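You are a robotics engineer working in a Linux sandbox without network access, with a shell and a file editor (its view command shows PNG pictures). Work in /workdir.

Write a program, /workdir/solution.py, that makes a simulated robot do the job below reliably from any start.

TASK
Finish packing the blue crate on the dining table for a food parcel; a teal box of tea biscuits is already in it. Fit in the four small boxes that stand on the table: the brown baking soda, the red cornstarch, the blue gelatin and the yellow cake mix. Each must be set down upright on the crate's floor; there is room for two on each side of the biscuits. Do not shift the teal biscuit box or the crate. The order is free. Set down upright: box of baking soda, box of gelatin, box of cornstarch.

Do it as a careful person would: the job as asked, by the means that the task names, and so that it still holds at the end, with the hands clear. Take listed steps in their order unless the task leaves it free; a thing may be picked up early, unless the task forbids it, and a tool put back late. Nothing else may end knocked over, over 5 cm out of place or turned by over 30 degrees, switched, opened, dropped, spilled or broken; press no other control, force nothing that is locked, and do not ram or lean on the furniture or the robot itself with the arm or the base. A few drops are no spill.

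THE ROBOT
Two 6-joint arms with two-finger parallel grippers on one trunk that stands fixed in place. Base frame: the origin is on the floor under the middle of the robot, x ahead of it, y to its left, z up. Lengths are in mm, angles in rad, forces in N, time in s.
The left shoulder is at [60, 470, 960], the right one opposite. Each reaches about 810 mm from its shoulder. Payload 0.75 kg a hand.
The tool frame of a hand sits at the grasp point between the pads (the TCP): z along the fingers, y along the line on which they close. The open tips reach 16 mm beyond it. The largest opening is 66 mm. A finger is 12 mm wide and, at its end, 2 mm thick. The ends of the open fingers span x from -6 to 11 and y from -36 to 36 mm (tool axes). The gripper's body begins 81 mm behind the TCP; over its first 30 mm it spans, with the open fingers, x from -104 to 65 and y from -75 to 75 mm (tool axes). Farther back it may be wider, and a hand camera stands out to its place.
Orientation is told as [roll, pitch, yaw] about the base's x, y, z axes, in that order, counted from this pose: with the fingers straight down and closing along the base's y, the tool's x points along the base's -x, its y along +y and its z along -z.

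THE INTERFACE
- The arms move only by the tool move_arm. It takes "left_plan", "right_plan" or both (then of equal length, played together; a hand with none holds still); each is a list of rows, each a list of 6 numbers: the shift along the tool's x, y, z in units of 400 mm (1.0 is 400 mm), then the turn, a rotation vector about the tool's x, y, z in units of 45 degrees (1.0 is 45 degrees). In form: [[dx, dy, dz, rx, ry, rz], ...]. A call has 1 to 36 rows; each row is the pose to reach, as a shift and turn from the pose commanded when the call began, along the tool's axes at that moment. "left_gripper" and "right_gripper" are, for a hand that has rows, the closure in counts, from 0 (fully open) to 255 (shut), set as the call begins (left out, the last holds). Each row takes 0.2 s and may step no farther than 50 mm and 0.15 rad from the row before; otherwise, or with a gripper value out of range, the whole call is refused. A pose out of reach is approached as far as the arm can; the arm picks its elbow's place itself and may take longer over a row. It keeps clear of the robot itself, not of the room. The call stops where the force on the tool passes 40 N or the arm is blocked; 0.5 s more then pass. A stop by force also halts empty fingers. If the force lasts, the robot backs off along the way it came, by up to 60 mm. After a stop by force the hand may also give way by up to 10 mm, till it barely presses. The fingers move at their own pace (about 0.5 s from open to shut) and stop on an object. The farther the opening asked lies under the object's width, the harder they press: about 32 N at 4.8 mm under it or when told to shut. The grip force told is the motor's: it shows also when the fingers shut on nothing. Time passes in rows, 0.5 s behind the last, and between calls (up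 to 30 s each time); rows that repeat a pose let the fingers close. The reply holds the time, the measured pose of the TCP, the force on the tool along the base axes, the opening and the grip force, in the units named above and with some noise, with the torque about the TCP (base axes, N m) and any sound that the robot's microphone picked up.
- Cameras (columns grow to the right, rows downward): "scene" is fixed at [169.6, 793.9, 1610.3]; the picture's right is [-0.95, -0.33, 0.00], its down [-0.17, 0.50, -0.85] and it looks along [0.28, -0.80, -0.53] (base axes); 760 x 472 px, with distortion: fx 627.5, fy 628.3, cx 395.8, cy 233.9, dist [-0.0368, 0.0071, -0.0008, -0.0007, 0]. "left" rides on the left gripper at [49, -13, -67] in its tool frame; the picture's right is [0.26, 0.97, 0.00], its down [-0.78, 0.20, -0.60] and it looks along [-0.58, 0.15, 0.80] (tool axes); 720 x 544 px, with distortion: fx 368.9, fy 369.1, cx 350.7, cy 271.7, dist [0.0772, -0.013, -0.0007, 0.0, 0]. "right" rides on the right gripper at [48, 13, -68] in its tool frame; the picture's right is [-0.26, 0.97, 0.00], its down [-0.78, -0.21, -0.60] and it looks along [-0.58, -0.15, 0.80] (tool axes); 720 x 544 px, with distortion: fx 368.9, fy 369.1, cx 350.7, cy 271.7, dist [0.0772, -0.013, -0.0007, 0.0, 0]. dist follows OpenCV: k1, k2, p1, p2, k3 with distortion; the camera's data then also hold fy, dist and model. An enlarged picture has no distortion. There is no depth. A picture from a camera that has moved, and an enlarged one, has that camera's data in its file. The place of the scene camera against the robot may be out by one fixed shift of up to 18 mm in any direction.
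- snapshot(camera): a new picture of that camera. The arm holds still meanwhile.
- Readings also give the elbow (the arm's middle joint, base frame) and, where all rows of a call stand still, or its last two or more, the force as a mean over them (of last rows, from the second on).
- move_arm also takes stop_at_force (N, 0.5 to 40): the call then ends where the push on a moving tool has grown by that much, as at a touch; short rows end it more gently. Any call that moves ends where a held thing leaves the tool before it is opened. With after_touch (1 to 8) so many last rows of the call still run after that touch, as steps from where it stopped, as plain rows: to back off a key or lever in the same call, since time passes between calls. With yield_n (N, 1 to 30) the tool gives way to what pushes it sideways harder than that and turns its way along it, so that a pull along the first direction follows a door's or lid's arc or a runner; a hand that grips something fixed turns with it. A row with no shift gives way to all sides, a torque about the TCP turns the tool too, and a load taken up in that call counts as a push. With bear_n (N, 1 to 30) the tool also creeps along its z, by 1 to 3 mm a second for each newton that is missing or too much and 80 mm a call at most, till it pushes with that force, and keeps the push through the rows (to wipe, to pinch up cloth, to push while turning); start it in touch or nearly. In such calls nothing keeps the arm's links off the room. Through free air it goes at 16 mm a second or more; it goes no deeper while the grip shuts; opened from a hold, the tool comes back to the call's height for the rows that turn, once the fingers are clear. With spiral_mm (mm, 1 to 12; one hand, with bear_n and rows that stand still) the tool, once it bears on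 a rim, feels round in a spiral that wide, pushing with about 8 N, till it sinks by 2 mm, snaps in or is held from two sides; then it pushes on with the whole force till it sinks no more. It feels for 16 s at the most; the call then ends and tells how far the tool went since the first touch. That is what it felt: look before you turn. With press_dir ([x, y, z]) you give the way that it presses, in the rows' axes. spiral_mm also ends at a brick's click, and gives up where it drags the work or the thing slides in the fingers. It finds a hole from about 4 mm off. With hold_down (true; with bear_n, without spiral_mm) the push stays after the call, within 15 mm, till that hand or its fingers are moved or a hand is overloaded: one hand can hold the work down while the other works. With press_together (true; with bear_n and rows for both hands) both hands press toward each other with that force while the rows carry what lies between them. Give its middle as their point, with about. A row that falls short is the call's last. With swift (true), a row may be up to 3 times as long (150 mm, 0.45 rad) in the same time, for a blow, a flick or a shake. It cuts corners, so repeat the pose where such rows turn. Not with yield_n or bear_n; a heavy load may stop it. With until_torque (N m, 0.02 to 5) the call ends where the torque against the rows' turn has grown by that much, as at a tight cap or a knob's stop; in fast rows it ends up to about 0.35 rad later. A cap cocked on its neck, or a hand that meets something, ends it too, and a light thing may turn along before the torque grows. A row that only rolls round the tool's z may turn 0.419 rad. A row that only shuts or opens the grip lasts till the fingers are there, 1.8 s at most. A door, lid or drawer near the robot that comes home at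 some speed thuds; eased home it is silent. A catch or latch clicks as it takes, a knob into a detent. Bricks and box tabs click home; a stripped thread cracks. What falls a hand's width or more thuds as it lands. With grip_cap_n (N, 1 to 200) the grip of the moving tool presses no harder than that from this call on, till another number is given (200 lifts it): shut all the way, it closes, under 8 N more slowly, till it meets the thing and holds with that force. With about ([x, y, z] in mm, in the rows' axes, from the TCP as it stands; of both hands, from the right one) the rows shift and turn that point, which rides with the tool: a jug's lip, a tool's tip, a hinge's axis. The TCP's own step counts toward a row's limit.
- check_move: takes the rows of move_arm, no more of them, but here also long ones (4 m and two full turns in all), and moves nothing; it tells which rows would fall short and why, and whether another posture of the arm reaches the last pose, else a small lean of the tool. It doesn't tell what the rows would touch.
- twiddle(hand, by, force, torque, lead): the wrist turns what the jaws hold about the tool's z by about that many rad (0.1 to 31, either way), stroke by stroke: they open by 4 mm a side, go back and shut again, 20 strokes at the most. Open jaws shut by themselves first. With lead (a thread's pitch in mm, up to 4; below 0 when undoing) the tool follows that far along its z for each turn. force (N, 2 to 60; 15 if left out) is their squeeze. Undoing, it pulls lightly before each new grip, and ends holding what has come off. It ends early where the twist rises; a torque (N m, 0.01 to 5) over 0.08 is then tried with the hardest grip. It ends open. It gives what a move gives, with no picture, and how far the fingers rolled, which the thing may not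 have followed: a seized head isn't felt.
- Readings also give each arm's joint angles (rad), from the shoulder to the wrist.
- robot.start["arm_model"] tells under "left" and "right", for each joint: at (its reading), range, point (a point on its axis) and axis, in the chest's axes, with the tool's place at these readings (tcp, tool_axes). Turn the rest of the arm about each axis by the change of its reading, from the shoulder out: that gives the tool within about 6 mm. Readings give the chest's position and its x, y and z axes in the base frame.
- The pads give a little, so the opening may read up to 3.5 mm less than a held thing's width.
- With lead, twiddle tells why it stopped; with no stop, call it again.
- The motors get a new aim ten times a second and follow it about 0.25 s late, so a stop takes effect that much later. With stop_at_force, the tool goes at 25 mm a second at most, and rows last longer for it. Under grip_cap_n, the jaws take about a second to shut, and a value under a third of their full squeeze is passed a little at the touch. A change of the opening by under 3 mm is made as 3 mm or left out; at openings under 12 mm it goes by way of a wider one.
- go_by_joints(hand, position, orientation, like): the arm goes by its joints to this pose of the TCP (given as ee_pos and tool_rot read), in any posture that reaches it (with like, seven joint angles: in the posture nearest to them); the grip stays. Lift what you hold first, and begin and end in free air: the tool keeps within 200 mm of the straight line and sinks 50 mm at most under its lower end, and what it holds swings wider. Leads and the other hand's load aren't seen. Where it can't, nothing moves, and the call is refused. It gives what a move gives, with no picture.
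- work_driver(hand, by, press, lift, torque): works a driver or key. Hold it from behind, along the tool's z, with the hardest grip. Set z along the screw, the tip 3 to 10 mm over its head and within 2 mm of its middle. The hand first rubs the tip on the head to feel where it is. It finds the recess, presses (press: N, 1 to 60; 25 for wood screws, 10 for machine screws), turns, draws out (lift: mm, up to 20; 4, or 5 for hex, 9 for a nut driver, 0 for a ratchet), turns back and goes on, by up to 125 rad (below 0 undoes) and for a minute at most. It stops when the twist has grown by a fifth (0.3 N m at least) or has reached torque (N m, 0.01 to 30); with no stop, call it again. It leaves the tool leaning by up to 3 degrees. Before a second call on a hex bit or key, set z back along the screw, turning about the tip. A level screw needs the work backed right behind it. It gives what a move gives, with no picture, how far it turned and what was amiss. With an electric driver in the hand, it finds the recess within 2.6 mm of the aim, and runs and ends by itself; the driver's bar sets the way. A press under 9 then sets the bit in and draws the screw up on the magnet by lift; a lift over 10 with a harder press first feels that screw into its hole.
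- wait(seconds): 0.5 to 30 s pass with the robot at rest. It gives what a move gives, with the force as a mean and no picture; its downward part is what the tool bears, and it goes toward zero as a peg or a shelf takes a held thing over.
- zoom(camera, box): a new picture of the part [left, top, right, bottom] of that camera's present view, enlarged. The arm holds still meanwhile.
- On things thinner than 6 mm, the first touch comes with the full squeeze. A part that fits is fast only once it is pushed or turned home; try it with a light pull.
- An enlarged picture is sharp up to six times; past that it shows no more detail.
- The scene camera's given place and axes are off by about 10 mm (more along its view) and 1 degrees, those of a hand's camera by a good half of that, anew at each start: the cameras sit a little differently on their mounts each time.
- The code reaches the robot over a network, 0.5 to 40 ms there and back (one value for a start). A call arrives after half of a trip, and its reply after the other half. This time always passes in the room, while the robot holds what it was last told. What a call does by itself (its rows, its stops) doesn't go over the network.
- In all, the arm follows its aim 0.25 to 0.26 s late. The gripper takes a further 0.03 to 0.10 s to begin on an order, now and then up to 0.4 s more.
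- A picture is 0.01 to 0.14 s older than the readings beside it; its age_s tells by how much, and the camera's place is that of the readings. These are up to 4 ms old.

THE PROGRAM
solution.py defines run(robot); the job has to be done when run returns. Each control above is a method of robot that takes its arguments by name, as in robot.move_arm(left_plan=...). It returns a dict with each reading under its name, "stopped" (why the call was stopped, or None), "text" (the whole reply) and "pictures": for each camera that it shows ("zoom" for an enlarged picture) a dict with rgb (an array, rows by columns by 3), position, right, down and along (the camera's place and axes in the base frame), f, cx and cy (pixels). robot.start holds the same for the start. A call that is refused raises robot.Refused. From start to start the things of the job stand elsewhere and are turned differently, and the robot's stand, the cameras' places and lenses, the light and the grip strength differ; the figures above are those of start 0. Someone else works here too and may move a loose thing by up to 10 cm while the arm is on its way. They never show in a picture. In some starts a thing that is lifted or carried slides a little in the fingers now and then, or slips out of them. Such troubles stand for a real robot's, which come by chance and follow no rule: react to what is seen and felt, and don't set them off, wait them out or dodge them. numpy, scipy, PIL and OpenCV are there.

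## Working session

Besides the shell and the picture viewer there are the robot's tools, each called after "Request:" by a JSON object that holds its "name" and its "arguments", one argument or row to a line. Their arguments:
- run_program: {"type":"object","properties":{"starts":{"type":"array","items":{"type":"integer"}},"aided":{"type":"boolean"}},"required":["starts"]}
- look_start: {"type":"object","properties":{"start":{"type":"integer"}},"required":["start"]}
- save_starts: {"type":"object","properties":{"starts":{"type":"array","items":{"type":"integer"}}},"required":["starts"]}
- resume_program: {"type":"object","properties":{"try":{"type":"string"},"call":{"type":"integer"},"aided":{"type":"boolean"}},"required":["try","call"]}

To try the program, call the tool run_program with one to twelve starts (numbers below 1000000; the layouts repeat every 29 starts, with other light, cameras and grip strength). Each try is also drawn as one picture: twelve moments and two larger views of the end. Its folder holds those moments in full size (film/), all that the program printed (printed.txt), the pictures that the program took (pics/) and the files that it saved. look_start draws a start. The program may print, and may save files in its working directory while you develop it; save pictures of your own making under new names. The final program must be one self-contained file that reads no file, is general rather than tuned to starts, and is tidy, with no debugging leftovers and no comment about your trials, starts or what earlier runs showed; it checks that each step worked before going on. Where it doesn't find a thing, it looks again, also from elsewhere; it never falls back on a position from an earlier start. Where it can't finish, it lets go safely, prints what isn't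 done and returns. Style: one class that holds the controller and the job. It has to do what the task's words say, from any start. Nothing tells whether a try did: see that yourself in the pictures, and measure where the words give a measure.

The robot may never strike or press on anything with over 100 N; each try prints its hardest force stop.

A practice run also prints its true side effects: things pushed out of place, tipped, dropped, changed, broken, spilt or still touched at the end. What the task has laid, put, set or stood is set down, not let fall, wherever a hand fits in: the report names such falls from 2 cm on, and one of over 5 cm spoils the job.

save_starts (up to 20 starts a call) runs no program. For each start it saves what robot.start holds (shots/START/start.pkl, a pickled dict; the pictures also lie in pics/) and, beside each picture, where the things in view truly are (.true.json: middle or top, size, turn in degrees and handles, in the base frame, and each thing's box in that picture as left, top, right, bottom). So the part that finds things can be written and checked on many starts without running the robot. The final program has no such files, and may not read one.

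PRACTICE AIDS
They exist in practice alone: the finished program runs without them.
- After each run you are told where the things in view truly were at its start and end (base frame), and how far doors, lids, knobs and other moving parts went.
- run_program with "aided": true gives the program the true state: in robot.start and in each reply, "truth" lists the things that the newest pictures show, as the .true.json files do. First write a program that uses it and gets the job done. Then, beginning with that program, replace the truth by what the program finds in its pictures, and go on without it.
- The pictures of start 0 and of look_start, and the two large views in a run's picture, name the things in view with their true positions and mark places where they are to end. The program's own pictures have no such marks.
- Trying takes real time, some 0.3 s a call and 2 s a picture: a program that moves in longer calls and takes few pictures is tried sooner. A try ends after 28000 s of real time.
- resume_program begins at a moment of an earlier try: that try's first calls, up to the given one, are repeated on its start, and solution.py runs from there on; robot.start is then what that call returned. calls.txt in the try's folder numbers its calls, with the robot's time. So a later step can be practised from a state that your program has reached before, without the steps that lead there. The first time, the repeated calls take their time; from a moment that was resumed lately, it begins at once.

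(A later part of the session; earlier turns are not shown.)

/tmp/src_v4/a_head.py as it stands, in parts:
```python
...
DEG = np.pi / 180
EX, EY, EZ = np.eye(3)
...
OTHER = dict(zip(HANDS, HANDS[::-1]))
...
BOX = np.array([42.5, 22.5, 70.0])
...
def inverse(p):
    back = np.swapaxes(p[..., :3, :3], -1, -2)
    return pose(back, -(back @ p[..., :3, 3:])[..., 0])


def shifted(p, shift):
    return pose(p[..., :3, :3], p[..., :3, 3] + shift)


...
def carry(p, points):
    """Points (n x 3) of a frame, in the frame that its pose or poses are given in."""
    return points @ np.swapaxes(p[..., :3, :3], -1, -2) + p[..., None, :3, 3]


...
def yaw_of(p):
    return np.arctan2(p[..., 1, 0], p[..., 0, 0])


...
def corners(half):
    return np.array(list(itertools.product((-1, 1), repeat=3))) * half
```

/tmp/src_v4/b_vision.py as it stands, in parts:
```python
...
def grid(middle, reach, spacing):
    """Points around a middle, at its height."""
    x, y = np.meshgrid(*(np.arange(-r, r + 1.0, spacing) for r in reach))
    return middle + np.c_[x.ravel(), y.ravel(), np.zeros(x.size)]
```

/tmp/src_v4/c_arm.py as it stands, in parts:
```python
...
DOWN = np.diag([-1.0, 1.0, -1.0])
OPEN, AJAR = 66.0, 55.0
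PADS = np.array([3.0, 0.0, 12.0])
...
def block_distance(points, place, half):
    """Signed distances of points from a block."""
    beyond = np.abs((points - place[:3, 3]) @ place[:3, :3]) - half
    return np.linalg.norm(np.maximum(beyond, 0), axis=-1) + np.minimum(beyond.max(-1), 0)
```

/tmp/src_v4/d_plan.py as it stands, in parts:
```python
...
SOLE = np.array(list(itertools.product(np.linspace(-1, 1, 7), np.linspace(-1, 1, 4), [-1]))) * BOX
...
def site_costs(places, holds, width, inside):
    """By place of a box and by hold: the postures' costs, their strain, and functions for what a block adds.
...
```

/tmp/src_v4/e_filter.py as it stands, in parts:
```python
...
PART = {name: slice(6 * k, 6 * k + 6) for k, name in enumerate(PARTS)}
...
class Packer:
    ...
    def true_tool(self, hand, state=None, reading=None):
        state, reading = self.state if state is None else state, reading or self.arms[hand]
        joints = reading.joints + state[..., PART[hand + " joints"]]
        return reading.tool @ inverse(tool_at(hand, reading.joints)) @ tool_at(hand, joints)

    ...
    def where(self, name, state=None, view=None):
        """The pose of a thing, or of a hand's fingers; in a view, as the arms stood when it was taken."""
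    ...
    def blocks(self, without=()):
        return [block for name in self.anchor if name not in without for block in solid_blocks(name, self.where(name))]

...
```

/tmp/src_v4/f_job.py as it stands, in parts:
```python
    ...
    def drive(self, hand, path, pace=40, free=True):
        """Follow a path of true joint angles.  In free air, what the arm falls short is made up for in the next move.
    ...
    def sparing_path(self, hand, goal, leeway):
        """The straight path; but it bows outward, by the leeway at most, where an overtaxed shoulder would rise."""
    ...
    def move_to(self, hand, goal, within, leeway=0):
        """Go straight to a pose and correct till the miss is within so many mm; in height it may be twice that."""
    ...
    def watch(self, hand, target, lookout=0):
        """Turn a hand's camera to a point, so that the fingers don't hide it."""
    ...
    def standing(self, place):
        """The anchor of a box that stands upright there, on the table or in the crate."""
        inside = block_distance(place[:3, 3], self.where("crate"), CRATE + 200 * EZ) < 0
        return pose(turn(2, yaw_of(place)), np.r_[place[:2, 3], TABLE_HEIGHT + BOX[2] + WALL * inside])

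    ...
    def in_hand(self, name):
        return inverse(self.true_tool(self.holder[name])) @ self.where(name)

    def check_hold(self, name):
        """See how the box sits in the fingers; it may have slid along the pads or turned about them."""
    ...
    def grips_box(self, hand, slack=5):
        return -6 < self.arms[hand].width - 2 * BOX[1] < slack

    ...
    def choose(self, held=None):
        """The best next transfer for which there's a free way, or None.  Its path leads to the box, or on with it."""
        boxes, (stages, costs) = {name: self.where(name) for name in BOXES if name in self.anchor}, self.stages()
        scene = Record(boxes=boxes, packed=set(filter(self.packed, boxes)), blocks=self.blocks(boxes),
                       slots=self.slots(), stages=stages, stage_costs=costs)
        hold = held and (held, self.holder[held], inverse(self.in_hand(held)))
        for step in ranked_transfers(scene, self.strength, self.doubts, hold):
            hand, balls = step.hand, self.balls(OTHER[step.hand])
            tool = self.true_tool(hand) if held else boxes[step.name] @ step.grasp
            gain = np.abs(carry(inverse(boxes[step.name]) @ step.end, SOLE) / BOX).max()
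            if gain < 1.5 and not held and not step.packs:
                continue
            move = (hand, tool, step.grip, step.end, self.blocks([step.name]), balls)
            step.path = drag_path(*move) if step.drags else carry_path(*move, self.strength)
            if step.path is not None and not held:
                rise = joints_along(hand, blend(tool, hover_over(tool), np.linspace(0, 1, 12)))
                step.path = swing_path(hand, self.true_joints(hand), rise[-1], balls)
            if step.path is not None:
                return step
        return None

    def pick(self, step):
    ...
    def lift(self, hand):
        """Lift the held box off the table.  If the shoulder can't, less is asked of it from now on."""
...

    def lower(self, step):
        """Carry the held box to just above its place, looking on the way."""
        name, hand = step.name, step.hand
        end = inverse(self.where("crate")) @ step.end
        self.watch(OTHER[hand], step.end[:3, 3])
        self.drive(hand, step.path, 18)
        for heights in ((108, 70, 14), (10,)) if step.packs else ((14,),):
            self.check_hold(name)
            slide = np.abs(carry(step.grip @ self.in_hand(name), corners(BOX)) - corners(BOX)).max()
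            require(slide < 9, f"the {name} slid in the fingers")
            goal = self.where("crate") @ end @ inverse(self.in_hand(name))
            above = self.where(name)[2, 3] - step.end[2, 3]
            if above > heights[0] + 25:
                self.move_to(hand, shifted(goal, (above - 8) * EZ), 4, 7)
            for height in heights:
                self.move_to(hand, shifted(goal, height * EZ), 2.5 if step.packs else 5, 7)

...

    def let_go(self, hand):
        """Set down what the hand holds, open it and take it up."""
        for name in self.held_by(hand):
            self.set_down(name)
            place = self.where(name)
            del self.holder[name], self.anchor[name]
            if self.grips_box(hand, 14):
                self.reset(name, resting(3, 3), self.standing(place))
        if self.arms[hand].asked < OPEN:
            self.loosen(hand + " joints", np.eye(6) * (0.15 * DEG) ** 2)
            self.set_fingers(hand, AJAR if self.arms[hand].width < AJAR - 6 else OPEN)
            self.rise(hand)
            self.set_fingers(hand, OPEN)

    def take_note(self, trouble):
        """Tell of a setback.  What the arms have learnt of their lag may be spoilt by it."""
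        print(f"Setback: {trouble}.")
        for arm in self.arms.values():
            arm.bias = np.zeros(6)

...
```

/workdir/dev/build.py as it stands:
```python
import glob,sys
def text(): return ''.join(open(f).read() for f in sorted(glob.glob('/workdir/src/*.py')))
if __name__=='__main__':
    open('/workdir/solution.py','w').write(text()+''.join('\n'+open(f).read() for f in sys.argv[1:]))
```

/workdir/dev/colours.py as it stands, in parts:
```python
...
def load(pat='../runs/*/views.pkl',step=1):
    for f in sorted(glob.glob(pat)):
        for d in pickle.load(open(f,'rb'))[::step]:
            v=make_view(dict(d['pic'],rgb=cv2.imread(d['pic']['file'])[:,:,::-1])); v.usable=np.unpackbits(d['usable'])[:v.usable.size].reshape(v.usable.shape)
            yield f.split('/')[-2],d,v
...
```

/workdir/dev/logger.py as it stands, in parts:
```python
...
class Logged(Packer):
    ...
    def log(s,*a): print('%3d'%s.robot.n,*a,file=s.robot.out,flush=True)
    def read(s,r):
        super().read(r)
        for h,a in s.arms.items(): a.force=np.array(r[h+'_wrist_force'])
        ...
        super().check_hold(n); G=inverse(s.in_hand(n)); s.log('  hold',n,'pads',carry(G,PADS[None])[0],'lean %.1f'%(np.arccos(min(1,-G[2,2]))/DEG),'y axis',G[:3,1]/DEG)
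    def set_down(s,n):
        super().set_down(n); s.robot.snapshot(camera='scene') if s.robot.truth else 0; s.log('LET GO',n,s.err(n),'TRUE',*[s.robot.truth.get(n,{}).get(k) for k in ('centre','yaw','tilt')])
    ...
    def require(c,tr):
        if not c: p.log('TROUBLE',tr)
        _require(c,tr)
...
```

View /tmp/m.jpg

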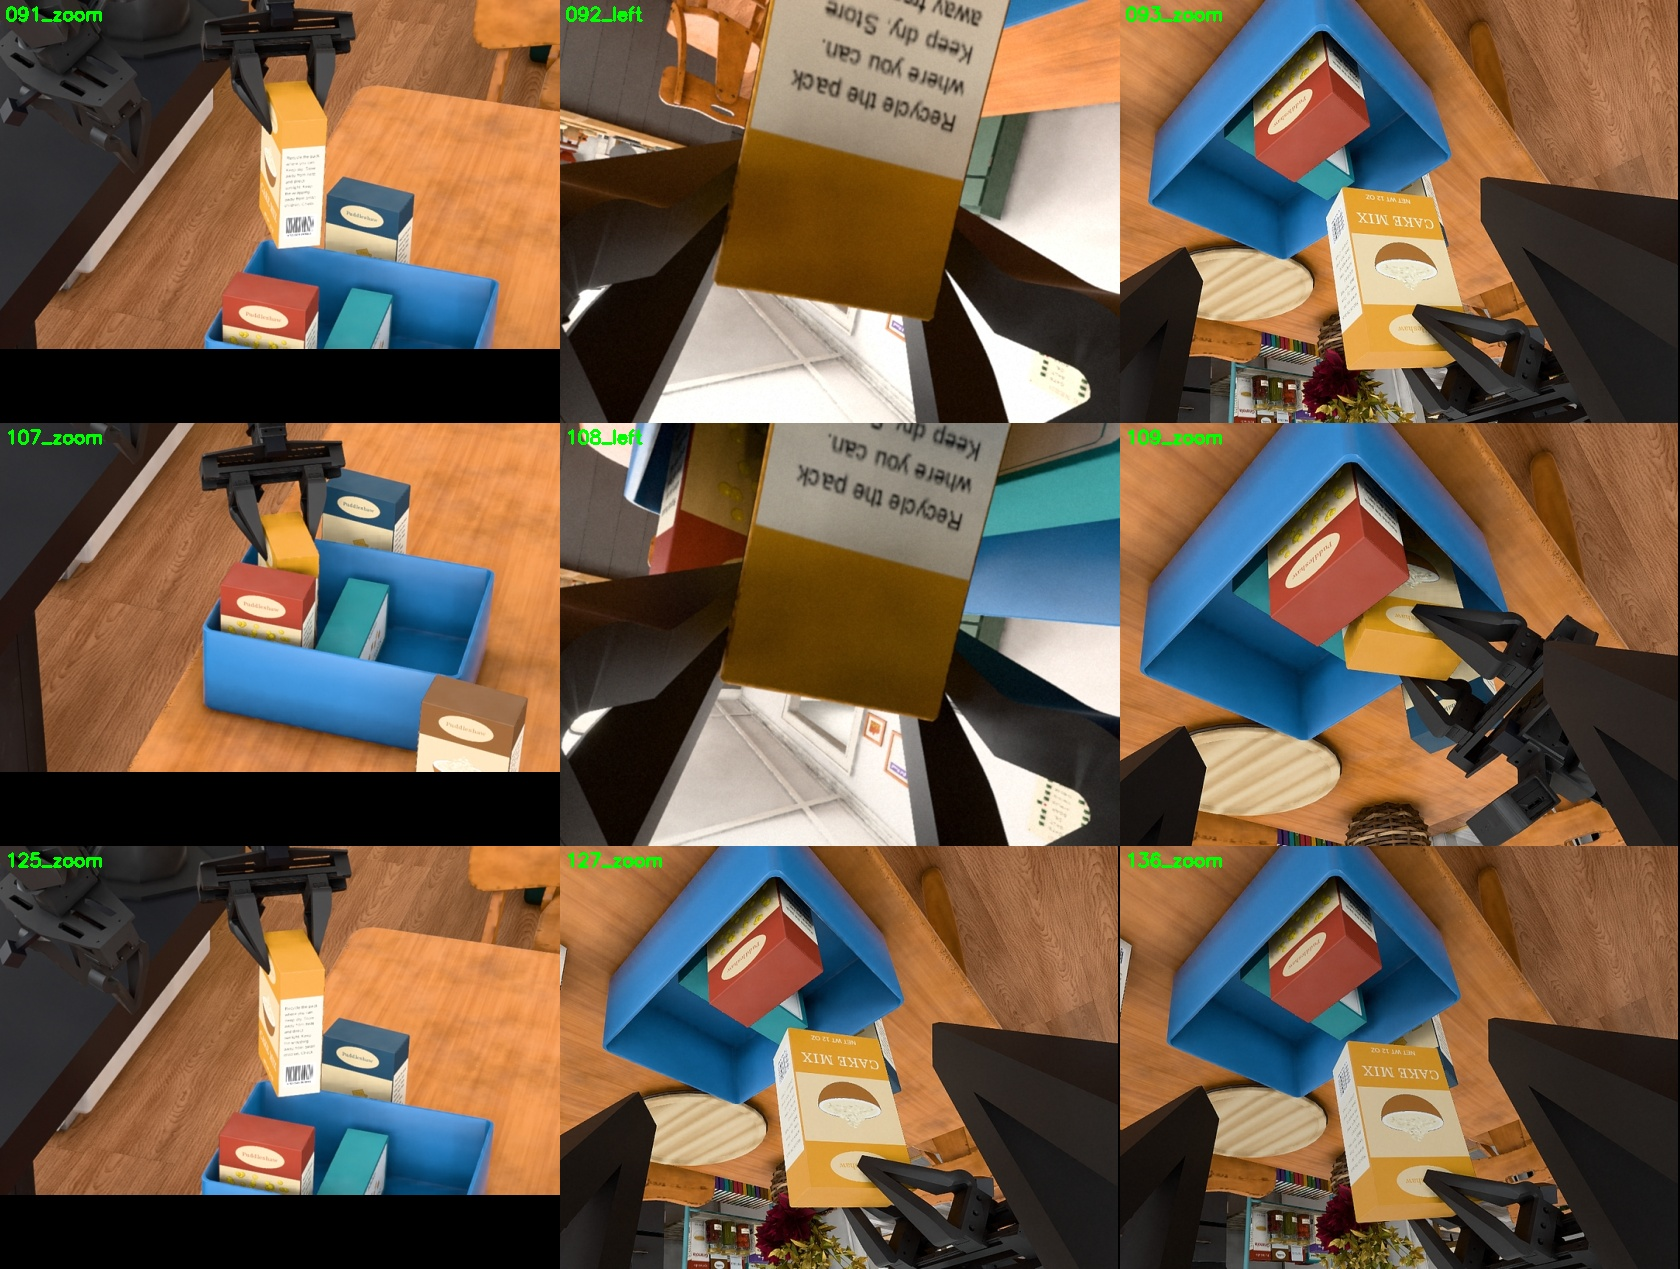

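```bash
cd /workdir; python - <<'E'
def sub(f,a,b):
    t=open(f).read(); assert t.count(a)==1,(f,a,t.count(a)); open(f,'w').write(t.replace(a,b))
t=open('src/f_job.py').read()
a=t.index("    def lower("); b=t.index("    def let_go(")
t=t[:a]+'''    def landing(self, step):
        """The tool's pose that stands the held box at its place; None unless it's above that in a grip that will do."""
        end, grip = self.where("crate") @ step.by_crate, inverse(self.in_hand(step.name))
        off = inverse(end) @ self.where(step.name)
        slide = np.abs(carry(step.grip @ inverse(grip), corners(BOX)) - corners(BOX)).max()
        site = site_costs(end[None], [(step.hand, grip)], AJAR, np.array([step.packs]))
        fits = slide < 9 or np.isfinite(site.base + sum(map(site.near_hand, self.blocks([step.name])))).all()
        return end @ grip if fits and np.linalg.norm(off[:2, 3]) < 30 and abs(yaw_of(off)) < 12 * DEG else None

    def lower(self, step, goal):
        """Take the held box down to just above its place.  In the crate, look once more before the last bit."""
        name, hand, heights = step.name, step.hand, (108, 70, 14) if step.packs else (14,)
        above = self.where(name)[2, 3] - step.end[2, 3]
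        if above > heights[0] + 25:
            self.move_to(hand, shifted(goal, (above - 8) * EZ), 4, 7)
        for height in heights:
            self.move_to(hand, shifted(goal, min(height, above) * EZ), 2.5 if step.packs else 5, 7)
        if step.packs:
            self.check_hold(name)
            if (goal := self.landing(step)) is not None:
                self.move_to(hand, shifted(goal, 10 * EZ), 2.5, 7)

    def deliver(self, name):
        """Bring the held box to its place in the crate or on the table.  After each setback, see how it's held."""
        hand, goal = self.holder[name], None
        self.lift(hand)
        self.check_hold(name)
        require(carry(inverse(self.in_hand(name)), PADS[None])[0, 2] < BOX[2] - 14, f"the {name} is held too high")
        for _ in range(7):
            if goal is None:
                step = self.choose(name)
                require(step, f"there's no way on for the {name}")
            try:
                if goal is not None:
                    return self.lower(step, goal)
                self.watch(OTHER[hand], step.end[:3, 3])
                self.drive(hand, step.path, 18)
            except RuntimeError as trouble:
                if self.grips_box(hand):
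                    self.take_note(trouble)
            self.check_hold(name)
            goal = self.landing(step)
        raise RuntimeError(f"the {name} doesn't get to its place")

    def height_of(self, name):
        """How far a box is above the table, or above the crate's floor."""
        place = self.where(name)
        return carry(place, SOLE)[:, 2].min() - (self.standing(place)[2, 3] - BOX[2] + self.state[PART["table"]][2])

    def way_down(self, name):
        """The least level shift that leaves nothing under a held box but the table or the crate's floor."""
        shifts, hull = grid(np.zeros(3), (100, 100), 4), ConvexHull(self.ground).equations
        feet = (carry(self.where(name), grid(-BOX[2] * EZ, BOX[:2], 5)) + shifts[:, None]) * (1, 1, 0)
        gaps = [block_distance(feet + at[2, 3] * EZ, at, half).min(-1) for at, half in self.blocks([name])]
        gaps.append(20 - (feet[..., :2] @ hull[:, :2].T + hull[:, 2]).max((1, 2)))
        return shifts[np.argmin(np.linalg.norm(shifts, axis=-1) + 30 * np.maximum(5 - np.min(gaps, 0), 0))]

    def set_down(self, name):
        """Lower the held box till it stands: by the estimate, or because the hand no longer follows."""
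        hand, stalls = self.holder[name], 0
        goal = self.true_tool(hand)
        if self.grips_box(hand, 14) and self.height_of(name) > 20:
            goal = shifted(goal, self.way_down(name))
            with contextlib.suppress(RuntimeError):
                self.move_to(hand, goal, 3)
        while stalls < 3 and self.grips_box(hand, 14) and (height := self.height_of(name)) > 1.5:
            before = self.true_tool(hand)[2, 3]
            goal[2, 3] = before - min(height + 3, 14) - 5 * stalls
            with contextlib.suppress(RuntimeError):
                self.drive(hand, self.sparing_path(hand, goal, 12 if height < 20 else 3), 5, free=False)
            stalls = stalls + 1 if self.true_tool(hand)[2, 3] > before - 1.5 else 0

'''+t[b:]
open('src/f_job.py','w').write(t)
sub('src/f_job.py','''            if step.path is not None:
                return step
''','''            if step.path is not None:
                step.by_crate = inverse(self.where("crate")) @ step.end
                return step
''')
sub('dev/logger.py','''    def set_down(s,n):''','''    def landing(s,step):
        g=super().landing(step); G=inverse(s.in_hand(step.name)); sl=np.abs(carry(step.grip@inverse(G),corners(BOX))-corners(BOX)).max()
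        s.log('  LANDING' if g is None or sl>=9 else '  landing','none' if g is None else 'ok','slide %.1f'%sl,'off',s.where(step.name)[:3,3]-step.end[:3,3]); return g
    def way_down(s,n):
        d=super().way_down(n); s.log('WAY DOWN',d); return d
    def set_down(s,n):''')
E
awk 'length > 120 {print FILENAME": "FNR": "length}' src/*.py; python dev/build.py dev/logger.py; cd dev; timeout 500 python t_plan.py "3,17,18,25"; cd ..; grep -h -B8 -A3 "SETBACK.*slid" runs/01[2345]*/log.txt | grep "hold\|SETBACK\|CHOOSE" | cut -c1-170
```

```text
3   2/10s q5 9 cost 12.2 | ca L55>IN(-74,-37,-60) 514/554 135/154 | co R64>IN(74,50,0) 438/550 105/151 | ba R55>IN(74,-37,60) 354/495 100/136 | ge L64>IN(-74,60,0) 535/550 142/147
17   1/5s q5 13 cost 13.3 | co R0>IN(-74,-60,0) 447/491 100/115 | ca L55>IN(-74,20,-60) 407/549 109/153 | ge R55>IN(74,60,0) 560/523 148/143 | ba R45>IN(74,-37,60) 510/499 137/133
18   3/16s q5 10 cost 29.4 | co R72>IN(74,37,60) 371/547 104/154 | ca L64>tab(-72,168,30) 432/572 119/146 | ca R64>IN(74,-60,0) 528/510 148/143 | ba R72sk-35>drag(72,-216,60) 568/476 154/130 | ba R45>IN(-74,-50,0) 525/442 136/118 | ge L55>IN(-74,37,-60) 438/528 119/147
25   4/27s q5 10 cost 23.4 | ca L45>tab(-96,192,30) 451/543 116/137 | ca R72>IN(74,37,60) 525/547 148/154 | ba R72sk-23>drag(72,-336,60) 572/505 150/134 | ba R64>IN(74,-60,0) 515/510 135/143 | co R15>IN(-74,-50,0) 423/520 94/128 | ge L72>IN(-74,37,-60) 448/499 130/144
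 81   hold cornstarch pads [-0.3 -0.3 56.2] lean 64.1 y axis [ 0.2 57.3 -0.2]
 81 SETBACK the cornstarch slid in the fingers
181   hold gelatin pads [ 1.6  0.1 48.4] lean 66.2 y axis [-5.2 57.1 -0. ]
181 SETBACK the gelatin slid in the fingers
138   hold gelatin pads [ 0.9  0.1 58. ] lean 72.1 y axis [-0.  57.3 -0.1]
138 SETBACK the gelatin slid in the fingers
166   hold cornstarch pads [-0.8 -0.  50.5] lean 55.4 y axis [ 0.7 57.3 -0.1]
166 SETBACK the cornstarch slid in the fingers
225   hold gelatin pads [ 2.5  0.4 50.2] lean 55.0 y axis [-0.4 57.3  0.5]
225 SETBACK the gelatin slid in the fingers
```

```bash
cd /workdir; cat > dev/fakestop.py <<'E'

class Logged(Logged):
    """Cuts a carry short and then finds no way on, so that the box has to be set down from there."""
    count=0; block=False
    def choose(s,held=None):
        if held and s.block: s.block=False; s.log('FAKE no way'); return None
        p=super().choose(held)
        if not held: s.block=False
        if held and p and p.packs:
            s.count+=1
            if s.count==1: s.r2=np.random.default_rng(int(abs(s.robot.start['left_ee_pos'][0]*1000+s.robot.start['pictures']['scene']['f']*100)))
            if s.count in (1,4):
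                k=s.r2.uniform(.45,.95); p.path=p.path[:int(len(p.path)*k)]; s.block=True; s.log('FAKE CUT %.2f'%k)
        return p
E
python dev/build.py dev/logger.py dev/fakestop.py; python -c "import solution"
```

```text
(no output)
```

Request:
{"name": "run_program", "arguments": {
  "starts": [87,90,91,92,103,104,107,111,112,113],
  "aided": true
}}

```text
start 87: the program ran to its end; ended at 570 s after 356 calls; force stops 4, the hardest at 40 N; side effects: none; picture: runs/019_start87/film.png
truly, at the start (base frame, mm): box of baking soda middle [757.0, -353.0, 825.0], turned -129.0 degrees; recycling crate middle [580.0, -100.0, 805.0], turned 0.0 degrees; box of gelatin middle [650.0, 120.0, 825.0], turned 0.0 degrees; box of cornstarch middle [447.0, -270.0, 825.0], turned -174.0 degrees; box of cake mix middle [493.0, 76.0, 825.0], turned -87.0 degrees; box of tea biscuits middle [580.0, -100.0, 794.0], turned 90.0 degrees
truly, at the end (base frame, mm): box of baking soda middle [651.0, -61.0, 829.0], turned -119.0 degrees; recycling crate middle [580.0, -105.0, 805.0], turned 1.0 degrees; box of gelatin middle [509.0, -70.0, 829.0], turned -60.0 degrees; box of cornstarch middle [653.0, -161.0, 829.0], turned -180.0 degrees; box of cake mix middle [507.0, -153.0, 829.0], turned 0.0 degrees
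truly, parts that move: near table leaf slides from 0 (shut) to 300 (open) mm: 0 at the start, 0 to 0 on the way, 0 at the end; far table leaf slides from 0 (shut) to 300 (open) mm: 0 at the start, 0 to 0 on the way, 0 at the end
Setback: the right arm was stopped in row 12 (right hand): the force on the tool passed its limit at 40 N (the readings are from after the stop).
Setback: there's no way on for the cake mix.
All four boxes stand upright in the crate.

start 90: the program ran to its end; ended at 375 s after 247 calls; force stops 0; side effects: none; picture: runs/019_start90/film.png
truly, at the start (base frame, mm): box of baking soda middle [556.0, -340.0, 825.0], turned -180.0 degrees; recycling crate middle [530.0, -100.0, 805.0], turned 0.0 degrees; box of gelatin middle [635.0, 216.0, 825.0], turned -76.0 degrees; box of cornstarch middle [460.0, -424.0, 825.0], turned -86.0 degrees; box of cake mix middle [503.0, 67.0, 825.0], turned 86.0 degrees; box of tea biscuits middle [530.0, -100.0, 794.0], turned 90.0 degrees
truly, at the end (base frame, mm): box of baking soda middle [454.0, -160.0, 829.0], turned 180.0 degrees; recycling crate middle [530.0, -100.0, 805.0], turned 0.0 degrees; box of gelatin middle [604.0, -69.0, 829.0], turned -61.0 degrees; box of cornstarch middle [602.0, -150.0, 829.0], turned 180.0 degrees; box of cake mix middle [467.0, -58.0, 829.0], turned 104.0 degrees; box of tea biscuits middle [530.0, -100.0, 794.0], turned 90.0 degrees
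Setback: there's no way on for the cake mix.
Setback: there's no way on for the baking soda.
Setback: the baking soda is held too high.
All four boxes stand upright in the crate.

start 91: the program ran to its end; ended at 489 s after 321 calls; force stops 0; side effects: none; picture: runs/019_start91/film.png
truly, at the start (base frame, mm): box of baking soda middle [720.0, -262.0, 825.0], turned 6.0 degrees; recycling crate middle [530.0, 0.0, 805.0], turned 0.0 degrees; box of gelatin middle [619.0, 215.0, 825.0], turned -82.0 degrees; box of cornstarch middle [424.0, -268.0, 825.0], turned 179.0 degrees; box of cake mix middle [476.0, 176.0, 825.0], turned 13.0 degrees; box of tea biscuits middle [530.0, 0.0, 794.0], turned 90.0 degrees
truly, at the end (base frame, mm): box of baking soda middle [605.0, -48.0, 829.0], turned 0.0 degrees; recycling crate middle [530.0, 0.0, 805.0], turned 0.0 degrees; box of gelatin middle [604.0, 36.0, 829.0], turned -60.0 degrees; box of cornstarch middle [455.0, -49.0, 829.0], turned -180.0 degrees; box of cake mix middle [456.0, 36.0, 829.0], turned -60.0 degrees
truly, parts that move: near table leaf slides from 0 (shut) to 300 (open) mm: 0 at the start, 0 to 0 on the way, 0 at the end
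Setback: there's no way on for the baking soda.
Setback: there's no way on for the gelatin.
Setback: the cake mix slipped out of the fingers.
All four boxes stand upright in the crate.

start 92: the program ran to its end; ended at 387 s after 258 calls; force stops 0; side effects: none; picture: runs/019_start92/film.png
truly, at the start (base frame, mm): box of baking soda middle [582.0, -362.0, 825.0], turned -18.0 degrees; recycling crate middle [530.0, -150.0, 805.0], turned 0.0 degrees; box of gelatin middle [600.0, 70.0, 825.0], turned 0.0 degrees; box of cornstarch middle [458.0, -343.0, 825.0], turned 50.0 degrees; box of cake mix middle [429.0, 112.0, 825.0], turned 0.0 degrees; box of tea biscuits middle [530.0, -150.0, 794.0], turned 90.0 degrees
truly, at the end (base frame, mm): box of baking soda middle [604.0, -190.0, 829.0], turned 44.0 degrees; recycling crate middle [530.0, -150.0, 805.0], turned 0.0 degrees; box of gelatin middle [456.0, -113.0, 829.0], turned -60.0 degrees; box of cornstarch middle [456.0, -199.0, 829.0], turned 0.0 degrees; box of cake mix middle [604.0, -98.0, 829.0], turned 179.0 degrees; box of tea biscuits middle [530.0, -150.0, 794.0], turned 90.0 degrees
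Setback: there's no way on for the cornstarch.
Setback: there's no way on for the baking soda.
All four boxes stand upright in the crate.

start 103: the program ran to its end; ended at 361 s after 241 calls; force stops 0; side effects: none; picture: runs/019_start103/film.png
truly, at the start (base frame, mm): box of baking soda middle [600.0, -370.0, 825.0], turned 0.0 degrees; recycling crate middle [530.0, -150.0, 805.0], turned 0.0 degrees; box of gelatin middle [558.0, 90.0, 825.0], turned 130.0 degrees; box of cornstarch middle [459.0, -419.0, 825.0], turned 98.0 degrees; box of cake mix middle [531.0, 0.0, 825.0], turned 4.0 degrees; box of tea biscuits middle [530.0, -150.0, 794.0], turned 90.0 degrees
truly, at the end (base frame, mm): box of baking soda middle [456.0, -202.0, 829.0], turned 0.0 degrees; recycling crate middle [530.0, -150.0, 805.0], turned 0.0 degrees; box of gelatin middle [458.0, -118.0, 829.0], turned 120.0 degrees; box of cornstarch middle [604.0, -170.0, 829.0], turned -120.0 degrees; box of cake mix middle [600.0, -85.0, 829.0], turned 1.0 degrees; box of tea biscuits middle [530.0, -150.0, 794.0], turned 90.0 degrees
truly, parts that move: near table leaf slides from 0 (shut) to 300 (open) mm: 0 at the start, 0 to 0 on the way, 0 at the end
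Setback: there's no way on for the cake mix.
Setback: there's no way on for the gelatin.
All four boxes stand upright in the crate.

start 104: the program ran to its end; ended at 333 s after 240 calls; force stops 0; side effects: none; picture: runs/019_start104/film.png
truly, at the start (base frame, mm): box of baking soda middle [685.0, -327.0, 825.0], turned 174.0 degrees; recycling crate middle [530.0, -150.0, 805.0], turned 0.0 degrees; box of gelatin middle [503.0, 12.0, 825.0], turned 171.0 degrees; box of cornstarch middle [468.0, -362.0, 825.0], turned 14.0 degrees; box of cake mix middle [402.0, 75.0, 825.0], turned 92.0 degrees; box of tea biscuits middle [530.0, -150.0, 794.0], turned 90.0 degrees
truly, at the end (base frame, mm): box of baking soda middle [603.0, -188.0, 829.0], turned -120.0 degrees; recycling crate middle [530.0, -150.0, 805.0], turned 0.0 degrees; box of gelatin middle [605.0, -102.0, 829.0], turned -179.0 degrees; box of cornstarch middle [456.0, -210.0, 829.0], turned 0.0 degrees; box of cake mix middle [453.0, -136.0, 829.0], turned 119.0 degrees; box of tea biscuits middle [530.0, -150.0, 794.0], turned 90.0 degrees
truly, parts that move: near table leaf slides from 0 (shut) to 300 (open) mm: 0 at the start, 0 to 0 on the way, 0 at the end
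Setback: there's no way on for the baking soda.
All four boxes stand upright in the crate.

start 107: the program ran to its end; ended at 435 s after 273 calls; force stops 0; side effects: none; picture: runs/019_start107/film.png
truly, at the start (base frame, mm): box of baking soda middle [600.0, -370.0, 825.0], turned 0.0 degrees; recycling crate middle [530.0, -150.0, 805.0], turned 0.0 degrees; box of gelatin middle [566.0, 128.0, 825.0], turned -18.0 degrees; box of cornstarch middle [428.0, -404.0, 825.0], turned 85.0 degrees; box of cake mix middle [514.0, 50.0, 825.0], turned 175.0 degrees; box of tea biscuits middle [530.0, -150.0, 794.0], turned 90.0 degrees
truly, at the end (base frame, mm): box of baking soda middle [605.0, -193.0, 829.0], turned 48.0 degrees; recycling crate middle [530.0, -150.0, 805.0], turned 0.0 degrees; box of gelatin middle [457.0, -113.0, 829.0], turned -60.0 degrees; box of cornstarch middle [454.0, -199.0, 829.0], turned 0.0 degrees; box of cake mix middle [605.0, -98.0, 829.0], turned -179.0 degrees; box of tea biscuits middle [530.0, -150.0, 794.0], turned 90.0 degrees
Setback: there's no way on for the cake mix.
Setback: there's no way on for the baking soda.
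All four boxes stand upright in the crate.

start 111: the program ran to its end; ended at 455 s after 288 calls; force stops 0; side effects: none; picture: runs/019_start111/film.png
truly, at the start (base frame, mm): box of baking soda middle [607.0, -403.0, 825.0], turned 138.0 degrees; recycling crate middle [530.0, -150.0, 805.0], turned 0.0 degrees; box of gelatin middle [600.0, 70.0, 825.0], turned 0.0 degrees; box of cornstarch middle [439.0, -504.0, 825.0], turned -176.0 degrees; box of cake mix middle [479.0, 193.0, 825.0], turned 176.0 degrees; box of tea biscuits middle [530.0, -150.0, 794.0], turned 90.0 degrees
truly, at the end (base frame, mm): box of baking soda middle [606.0, -134.0, 829.0], turned 176.0 degrees; recycling crate middle [530.0, -150.0, 805.0], turned 0.0 degrees; box of gelatin middle [456.0, -102.0, 829.0], turned -180.0 degrees; box of cornstarch middle [458.0, -201.0, 829.0], turned -180.0 degrees; box of cake mix middle [604.0, -211.0, 829.0], turned 0.0 degrees; box of tea biscuits middle [530.0, -150.0, 794.0], turned 90.0 degrees
truly, parts that move: far table leaf slides from 0 (shut) to 300 (open) mm: 0 at the start, 0 to 0 on the way, 0 at the end; near table leaf slides from 0 (shut) to 300 (open) mm: 0 at the start, 0 to 0 on the way, 0 at the end
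Setback: there's no way on for the baking soda.
Setback: there's no way on for the gelatin.
All four boxes stand upright in the crate.

start 112: the program ran to its end; ended at 561 s after 351 calls; force stops 0; side effects: none; picture: runs/019_start112/film.png
truly, at the start (base frame, mm): box of baking soda middle [697.0, -451.0, 825.0], turned -95.0 degrees; recycling crate middle [580.0, -100.0, 805.0], turned 0.0 degrees; box of gelatin middle [658.0, 244.0, 825.0], turned 174.0 degrees; box of cornstarch middle [457.0, -410.0, 825.0], turned 102.0 degrees; box of cake mix middle [458.0, 122.0, 825.0], turned 91.0 degrees; box of tea biscuits middle [580.0, -100.0, 794.0], turned 90.0 degrees
truly, at the end (base frame, mm): box of baking soda middle [653.0, -159.0, 829.0], turned -180.0 degrees; recycling crate middle [580.0, -100.0, 805.0], turned 0.0 degrees; box of gelatin middle [504.0, -62.0, 829.0], turned 120.0 degrees; box of cornstarch middle [506.0, -151.0, 829.0], turned -180.0 degrees; box of cake mix middle [654.0, -65.0, 829.0], turned -120.0 degrees
truly, parts that move: near table leaf slides from 0 (shut) to 300 (open) mm: 0 at the start, 0 to 0 on the way, 0 at the end; far table leaf slides from 0 (shut) to 300 (open) mm: 0 at the start, 0 to 0 on the way, 0 at the end
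Setback: there's no way on for the cake mix.
Setback: there's no way on for the cornstarch.
All four boxes stand upright in the crate.

start 113: the program ran to its end; ended at 387 s after 245 calls; force stops 0; side effects: none; picture: runs/019_start113/film.png
truly, at the start (base frame, mm): box of baking soda middle [638.0, -276.0, 825.0], turned -41.0 degrees; recycling crate middle [530.0, -50.0, 805.0], turned 0.0 degrees; box of gelatin middle [600.0, 170.0, 825.0], turned 0.0 degrees; box of cornstarch middle [513.0, -376.0, 825.0], turned -7.0 degrees; box of cake mix middle [450.0, 142.0, 825.0], turned 6.0 degrees; box of tea biscuits middle [530.0, -50.0, 794.0], turned 90.0 degrees
truly, at the end (base frame, mm): box of baking soda middle [606.0, -98.0, 829.0], turned 1.0 degrees; recycling crate middle [530.0, -50.0, 805.0], turned 0.0 degrees; box of gelatin middle [604.0, -15.0, 829.0], turned -60.0 degrees; box of cornstarch middle [455.0, -100.0, 829.0], turned 0.0 degrees; box of cake mix middle [459.0, -8.0, 829.0], turned -48.0 degrees
truly, parts that move: near table leaf slides from 0 (shut) to 300 (open) mm: 0 at the start, 0 to 0 on the way, 0 at the end
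Setback: there's no way on for the baking soda.
Setback: there's no way on for the cake mix.
All four boxes stand upright in the crate.
```

```bash
cd /workdir; grep -n "FAKE\|TROUBLE\|SETBACK\|REJECT\|GONE\|CHOOSE\|END\|!!\|LET GO\|WAY\|LANDING" runs/019_start87/log.txt | cut -c1-200; python - <<'E'
import pickle
c=pickle.load(open('/workdir/runs/019_start87/calls.pkl','rb')); last={}
for n,(name,kw,r) in enumerate(c):
    for t in r.get('truth') or []:
        if ('crate' in t['name'] or 'biscuit' in t['name']) and 'yaw' in t:
            k=(tuple(t['centre']),t['yaw'])
            if last.get(t['name'])!=k: print(n,t['name'],k); last[t['name']]=k
E
```

```text
13: 18 CHOOSE  cake mix right lean 72 from [500.7  74.5 824.6] 92 to [661.5 -67.3 828.6] 60 PACKS cost 22.1 1.5s
30:   !! 31 move_arm stopped in row 4 (right hand): the force on the tool passed its limit at 40 []
31:   !! 32 move_arm stopped in row 5 (right hand): the force on the tool passed its limit at 40 []
32:   !! 33 move_arm stopped in row 7 (right hand): the force on the tool passed its limit at 40 []
33:   !! 34 move_arm stopped in row 12 (right hand): the force on the tool passed its limit at 4 []
34: 34 TROUBLE the right arm was stopped in row 12 (right hand): the force on the tool passed its limit at 40 N (the readings are from after the stop)
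36: 34 SETBACK the right arm was stopped in row 12 (right hand): the force on the tool passed its limit at 40 N (the readings are from after the stop)
42: 40 LET GO cake mix at [503.6  74.8 826.9] yaw 89 tilt 1.1 ERR [ 1.3  0.8 -0.8] -1.3 TRUE [495.0, 79.0, 828.0] -90.0 2
53: 48 CHOOSE  baking soda right lean 72 from [ 763.2 -360.   824.6] 50 to [ 659.5 -321.   824.6] 45 DRAGS skew -8 cost 25.3 1.6s
71: 65 LET GO baking soda at [ 657.9 -316.8  825.5] yaw 46 tilt 0.5 ERR [-0.6 -2.2 -0.9] -1.9 TRUE [651.0, -310.0, 827.0] -132.0 2
82: 74 CHOOSE  cake mix left lean 72 from [501.5  78.6 824.5] 90 to [513.6 -44.2 828.7] -0 PACKS cost 21.2 1.7s
104: 89 CHOOSE held cake mix left lean 72 from [499.9  81.4 846.4] -90 to [513.6 -44.4 828.7] -0 PACKS cost 19.5 1.2s
105: 89 FAKE CUT 0.61
114: 95   LANDING none slide 1.8 off [-12.   71.4 133.4]
115: 95 FAKE no way
116: 95 TROUBLE there's no way on for the cake mix
117: 95 SETBACK there's no way on for the cake mix
118: 95 WAY DOWN [ 8. 12.  0.]
141:118 LET GO cake mix at [510.4  42.1 830.1] yaw -45 tilt 11.3 ERR [ 0.9 -1.1 -1.4] -0.7 TRUE [502.0, 43.0, 832.0] -44.0 11
152:127 CHOOSE  baking soda right lean 72 from [ 656.9 -314.5  824.4] 48 to [662.1 -68.9 828.5] 60 PACKS cost 23.1 1.7s
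177:143 CHOOSE held baking soda right lean 71 from [ 658.  -315.2  845.3] 47 to [661.8 -68.6 828.4] 60 PACKS cost 20.8 1.1s
202:161 LET GO baking soda at [659.7 -65.6 828.1] yaw 60 tilt 0.6 ERR [ 1.3 -4.1 -0.3] -0.7 TRUE [651.0, -61.0, 829.0] -119.0 0
213:169 CHOOSE  cornstarch right lean 55 from [ 452.9 -274.   824.4] 5 to [ 661.5 -165.8  828.3] -0 PACKS cost 20.0 1.3s
236:185 CHOOSE held cornstarch right lean 55 from [ 452.5 -274.3  847.8] 5 to [ 661.5 -165.9  828.2] 0 PACKS cost 17.8 0.6s
259:201 LET GO cornstarch at [ 660.9 -166.3  829.3] yaw 0 tilt 0.3 ERR [ 0.7 -4.3 -0.1] -1.0 TRUE [653.0, -161.0, 830.0] -179.0 0
270:210 CHOOSE  cake mix left lean 64 from [500.2  51.  824.4] -45 to [ 513.1 -143.3  828.3] -60 PACKS cost 17.1 1.2s
293:225 CHOOSE held cake mix left lean 64 from [499.3  53.6 841.3] -49 to [515.1  61.7 824.3] 30 TABLE cost 12.6 0.5s
301:231   LANDING ok slide 22.5 off [ 4.  10.3 33.5]
305:235 LET GO cake mix at [515.4  61.9 823.2] yaw 30 tilt 0.2 ERR [ 0.3 -0.7 -1.1] 1.2 TRUE [508.0, 64.0, 825.0] 29.0 0
317:245 CHOOSE  cake mix right lean 64 from [515.3  61.8 824.1] 29 to [ 513.2 -156.8  828.2] 0 PACKS cost 10.9 0.7s
343:263 CHOOSE held cake mix right lean 63 from [515.4  61.  852.3] 29 to [ 513.1 -156.9  828.3] 0 PACKS cost 6.1 0.4s
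344:263 FAKE CUT 0.90
367:279 LET GO cake mix at [ 513.4 -156.8  828.5] yaw 0 tilt 0.5 ERR [-0.6 -1.3  0.1] 0.1 TRUE [507.0, -154.0, 829.0] 0.0 1
378:288 CHOOSE  gelatin left lean 64 from [658.8 116.2 823.9] -0 to [611.   85.4 824.3] -15 DRAGS skew 0 cost 5.2 0.4s
397:303 LET GO gelatin at [610.2  86.5 823.9] yaw -15 tilt 0.6 ERR [ 0.2 -0.8 -0.4] -0.9 TRUE [603.0, 89.0, 825.0] -14.0 0
408:312 CHOOSE  gelatin left lean 55 from [610.8  86.8 824.3] -14 to [512.6 -70.3 828.5] -60 PACKS cost 2.8 0.5s
432:328 CHOOSE held gelatin left lean 55 from [610.4  88.7 843.6] -14 to [512.6 -70.4 828.6] -60 PACKS cost 0.6 0.1s
458:347 LET GO gelatin at [514.4 -71.5 828.9] yaw -60 tilt 0.5 ERR [-0.7  0.4 -1.6] 0.2 TRUE [508.0, -70.0, 831.0] -60.0 1
470:356 END 1186s cpu 43s offsets [-0.9  0.6 -0.8  2.3 -1.9  0.4] [ 0.7 -0.1 -0.  -2.5 -1.3  0.1]
0 recycling crate ((580.0, -100.0, 805.0), 0.0)
0 box of tea biscuits ((580.0, -100.0, 794.0), 90.0)
112 recycling crate ((580.0, -101.0, 805.0), 0.0)
112 box of tea biscuits ((580.0, -101.0, 794.0), 90.0)
113 recycling crate ((580.0, -102.0, 805.0), 0.0)
113 box of tea biscuits ((580.0, -102.0, 794.0), 90.0)
114 recycling crate ((580.0, -103.0, 805.0), 1.0)
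114 box of tea biscuits ((580.0, -103.0, 794.0), 91.0)
115 recycling crate ((580.0, -104.0, 805.0), 1.0)
115 box of tea biscuits ((580.0, -104.0, 794.0), 91.0)
117 recycling crate ((580.0, -105.0, 805.0), 1.0)
117 box of tea biscuits ((580.0, -105.0, 794.0), 91.0)
```

```bash
cd /workdir; grep -h "LANDING\|WAY DOWN" runs/019*/log.txt | cut -c1-120 | head -70
```

```text
 39   LANDING none slide 0.5 off [-28.5  34.  118.9]
 39 WAY DOWN [ 24. -20.   0.]
165   LANDING none slide 0.5 off [ 46.2 100.6 126. ]
165 WAY DOWN [ 0. 16.  0.]
176   LANDING none slide 0.9 off [ 40.6 -76.1 115.2]
176 WAY DOWN [ 12. -20.   0.]
 83   LANDING none slide 0.6 off [-57.9  65.  116.2]
 83 WAY DOWN [ 0. 12.  0.]
210   LANDING none slide 1.2 off [ -4.5 -38.9 124. ]
210 WAY DOWN [ 4. 32.  0.]
 37   LANDING none slide 1.4 off [ -3.8 -35.  123.3]
 37 WAY DOWN [4. 0. 0.]
194 WAY DOWN [0. 0. 0.]
225   LANDING none slide 1.1 off [  1.   73.2 118.7]
225 WAY DOWN [ 0. 28.  0.]
 79   LANDING none slide 0.5 off [-96.3  86.7 123.8]
 79 WAY DOWN [ 0. 24.  0.]
260   LANDING none slide 0.3 off [ -27.8 -150.6   27.2]
260 WAY DOWN [0. 0. 0.]
 37   LANDING none slide 0.6 off [  3.4 -48.7 117.1]
 37 WAY DOWN [ -4. -36.   0.]
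176   LANDING none slide 0.7 off [ -3.2  32.2 124.8]
176 WAY DOWN [  4. -28.   0.]
 95   LANDING none slide 1.8 off [-12.   71.4 133.4]
 95 WAY DOWN [ 8. 12.  0.]
231   LANDING ok slide 22.5 off [ 4.  10.3 33.5]
 41   LANDING none slide 1.7 off [ 20.3 102.2 127.9]
 41 WAY DOWN [ -8. -20.   0.]
126   LANDING ok slide 9.2 off [ -3.8   2.3 123.9]
132   LANDING ok slide 9.4 off [ 0.6  0.3 14.1]
168   LANDING none slide 29.3 off [  57.2 -103.9    0.2]
 41   LANDING none slide 6.3 off [ 32.2 -71.7 111.4]
 41 WAY DOWN [ 8. -8.  0.]
170   LANDING none slide 1.7 off [ -0.9  63.5 119.8]
170 WAY DOWN [ 0. 52.  0.]
 36   LANDING none slide 0.5 off [ -2.  -48.  121.5]
 36 WAY DOWN [  0. -40.   0.]
121   LANDING ok slide 18.1 off [-4.4  5.2 14.3]
192   LANDING none slide 1.0 off [ -7.4 -41.1 122.5]
192 WAY DOWN [ 8. 36.  0.]
```

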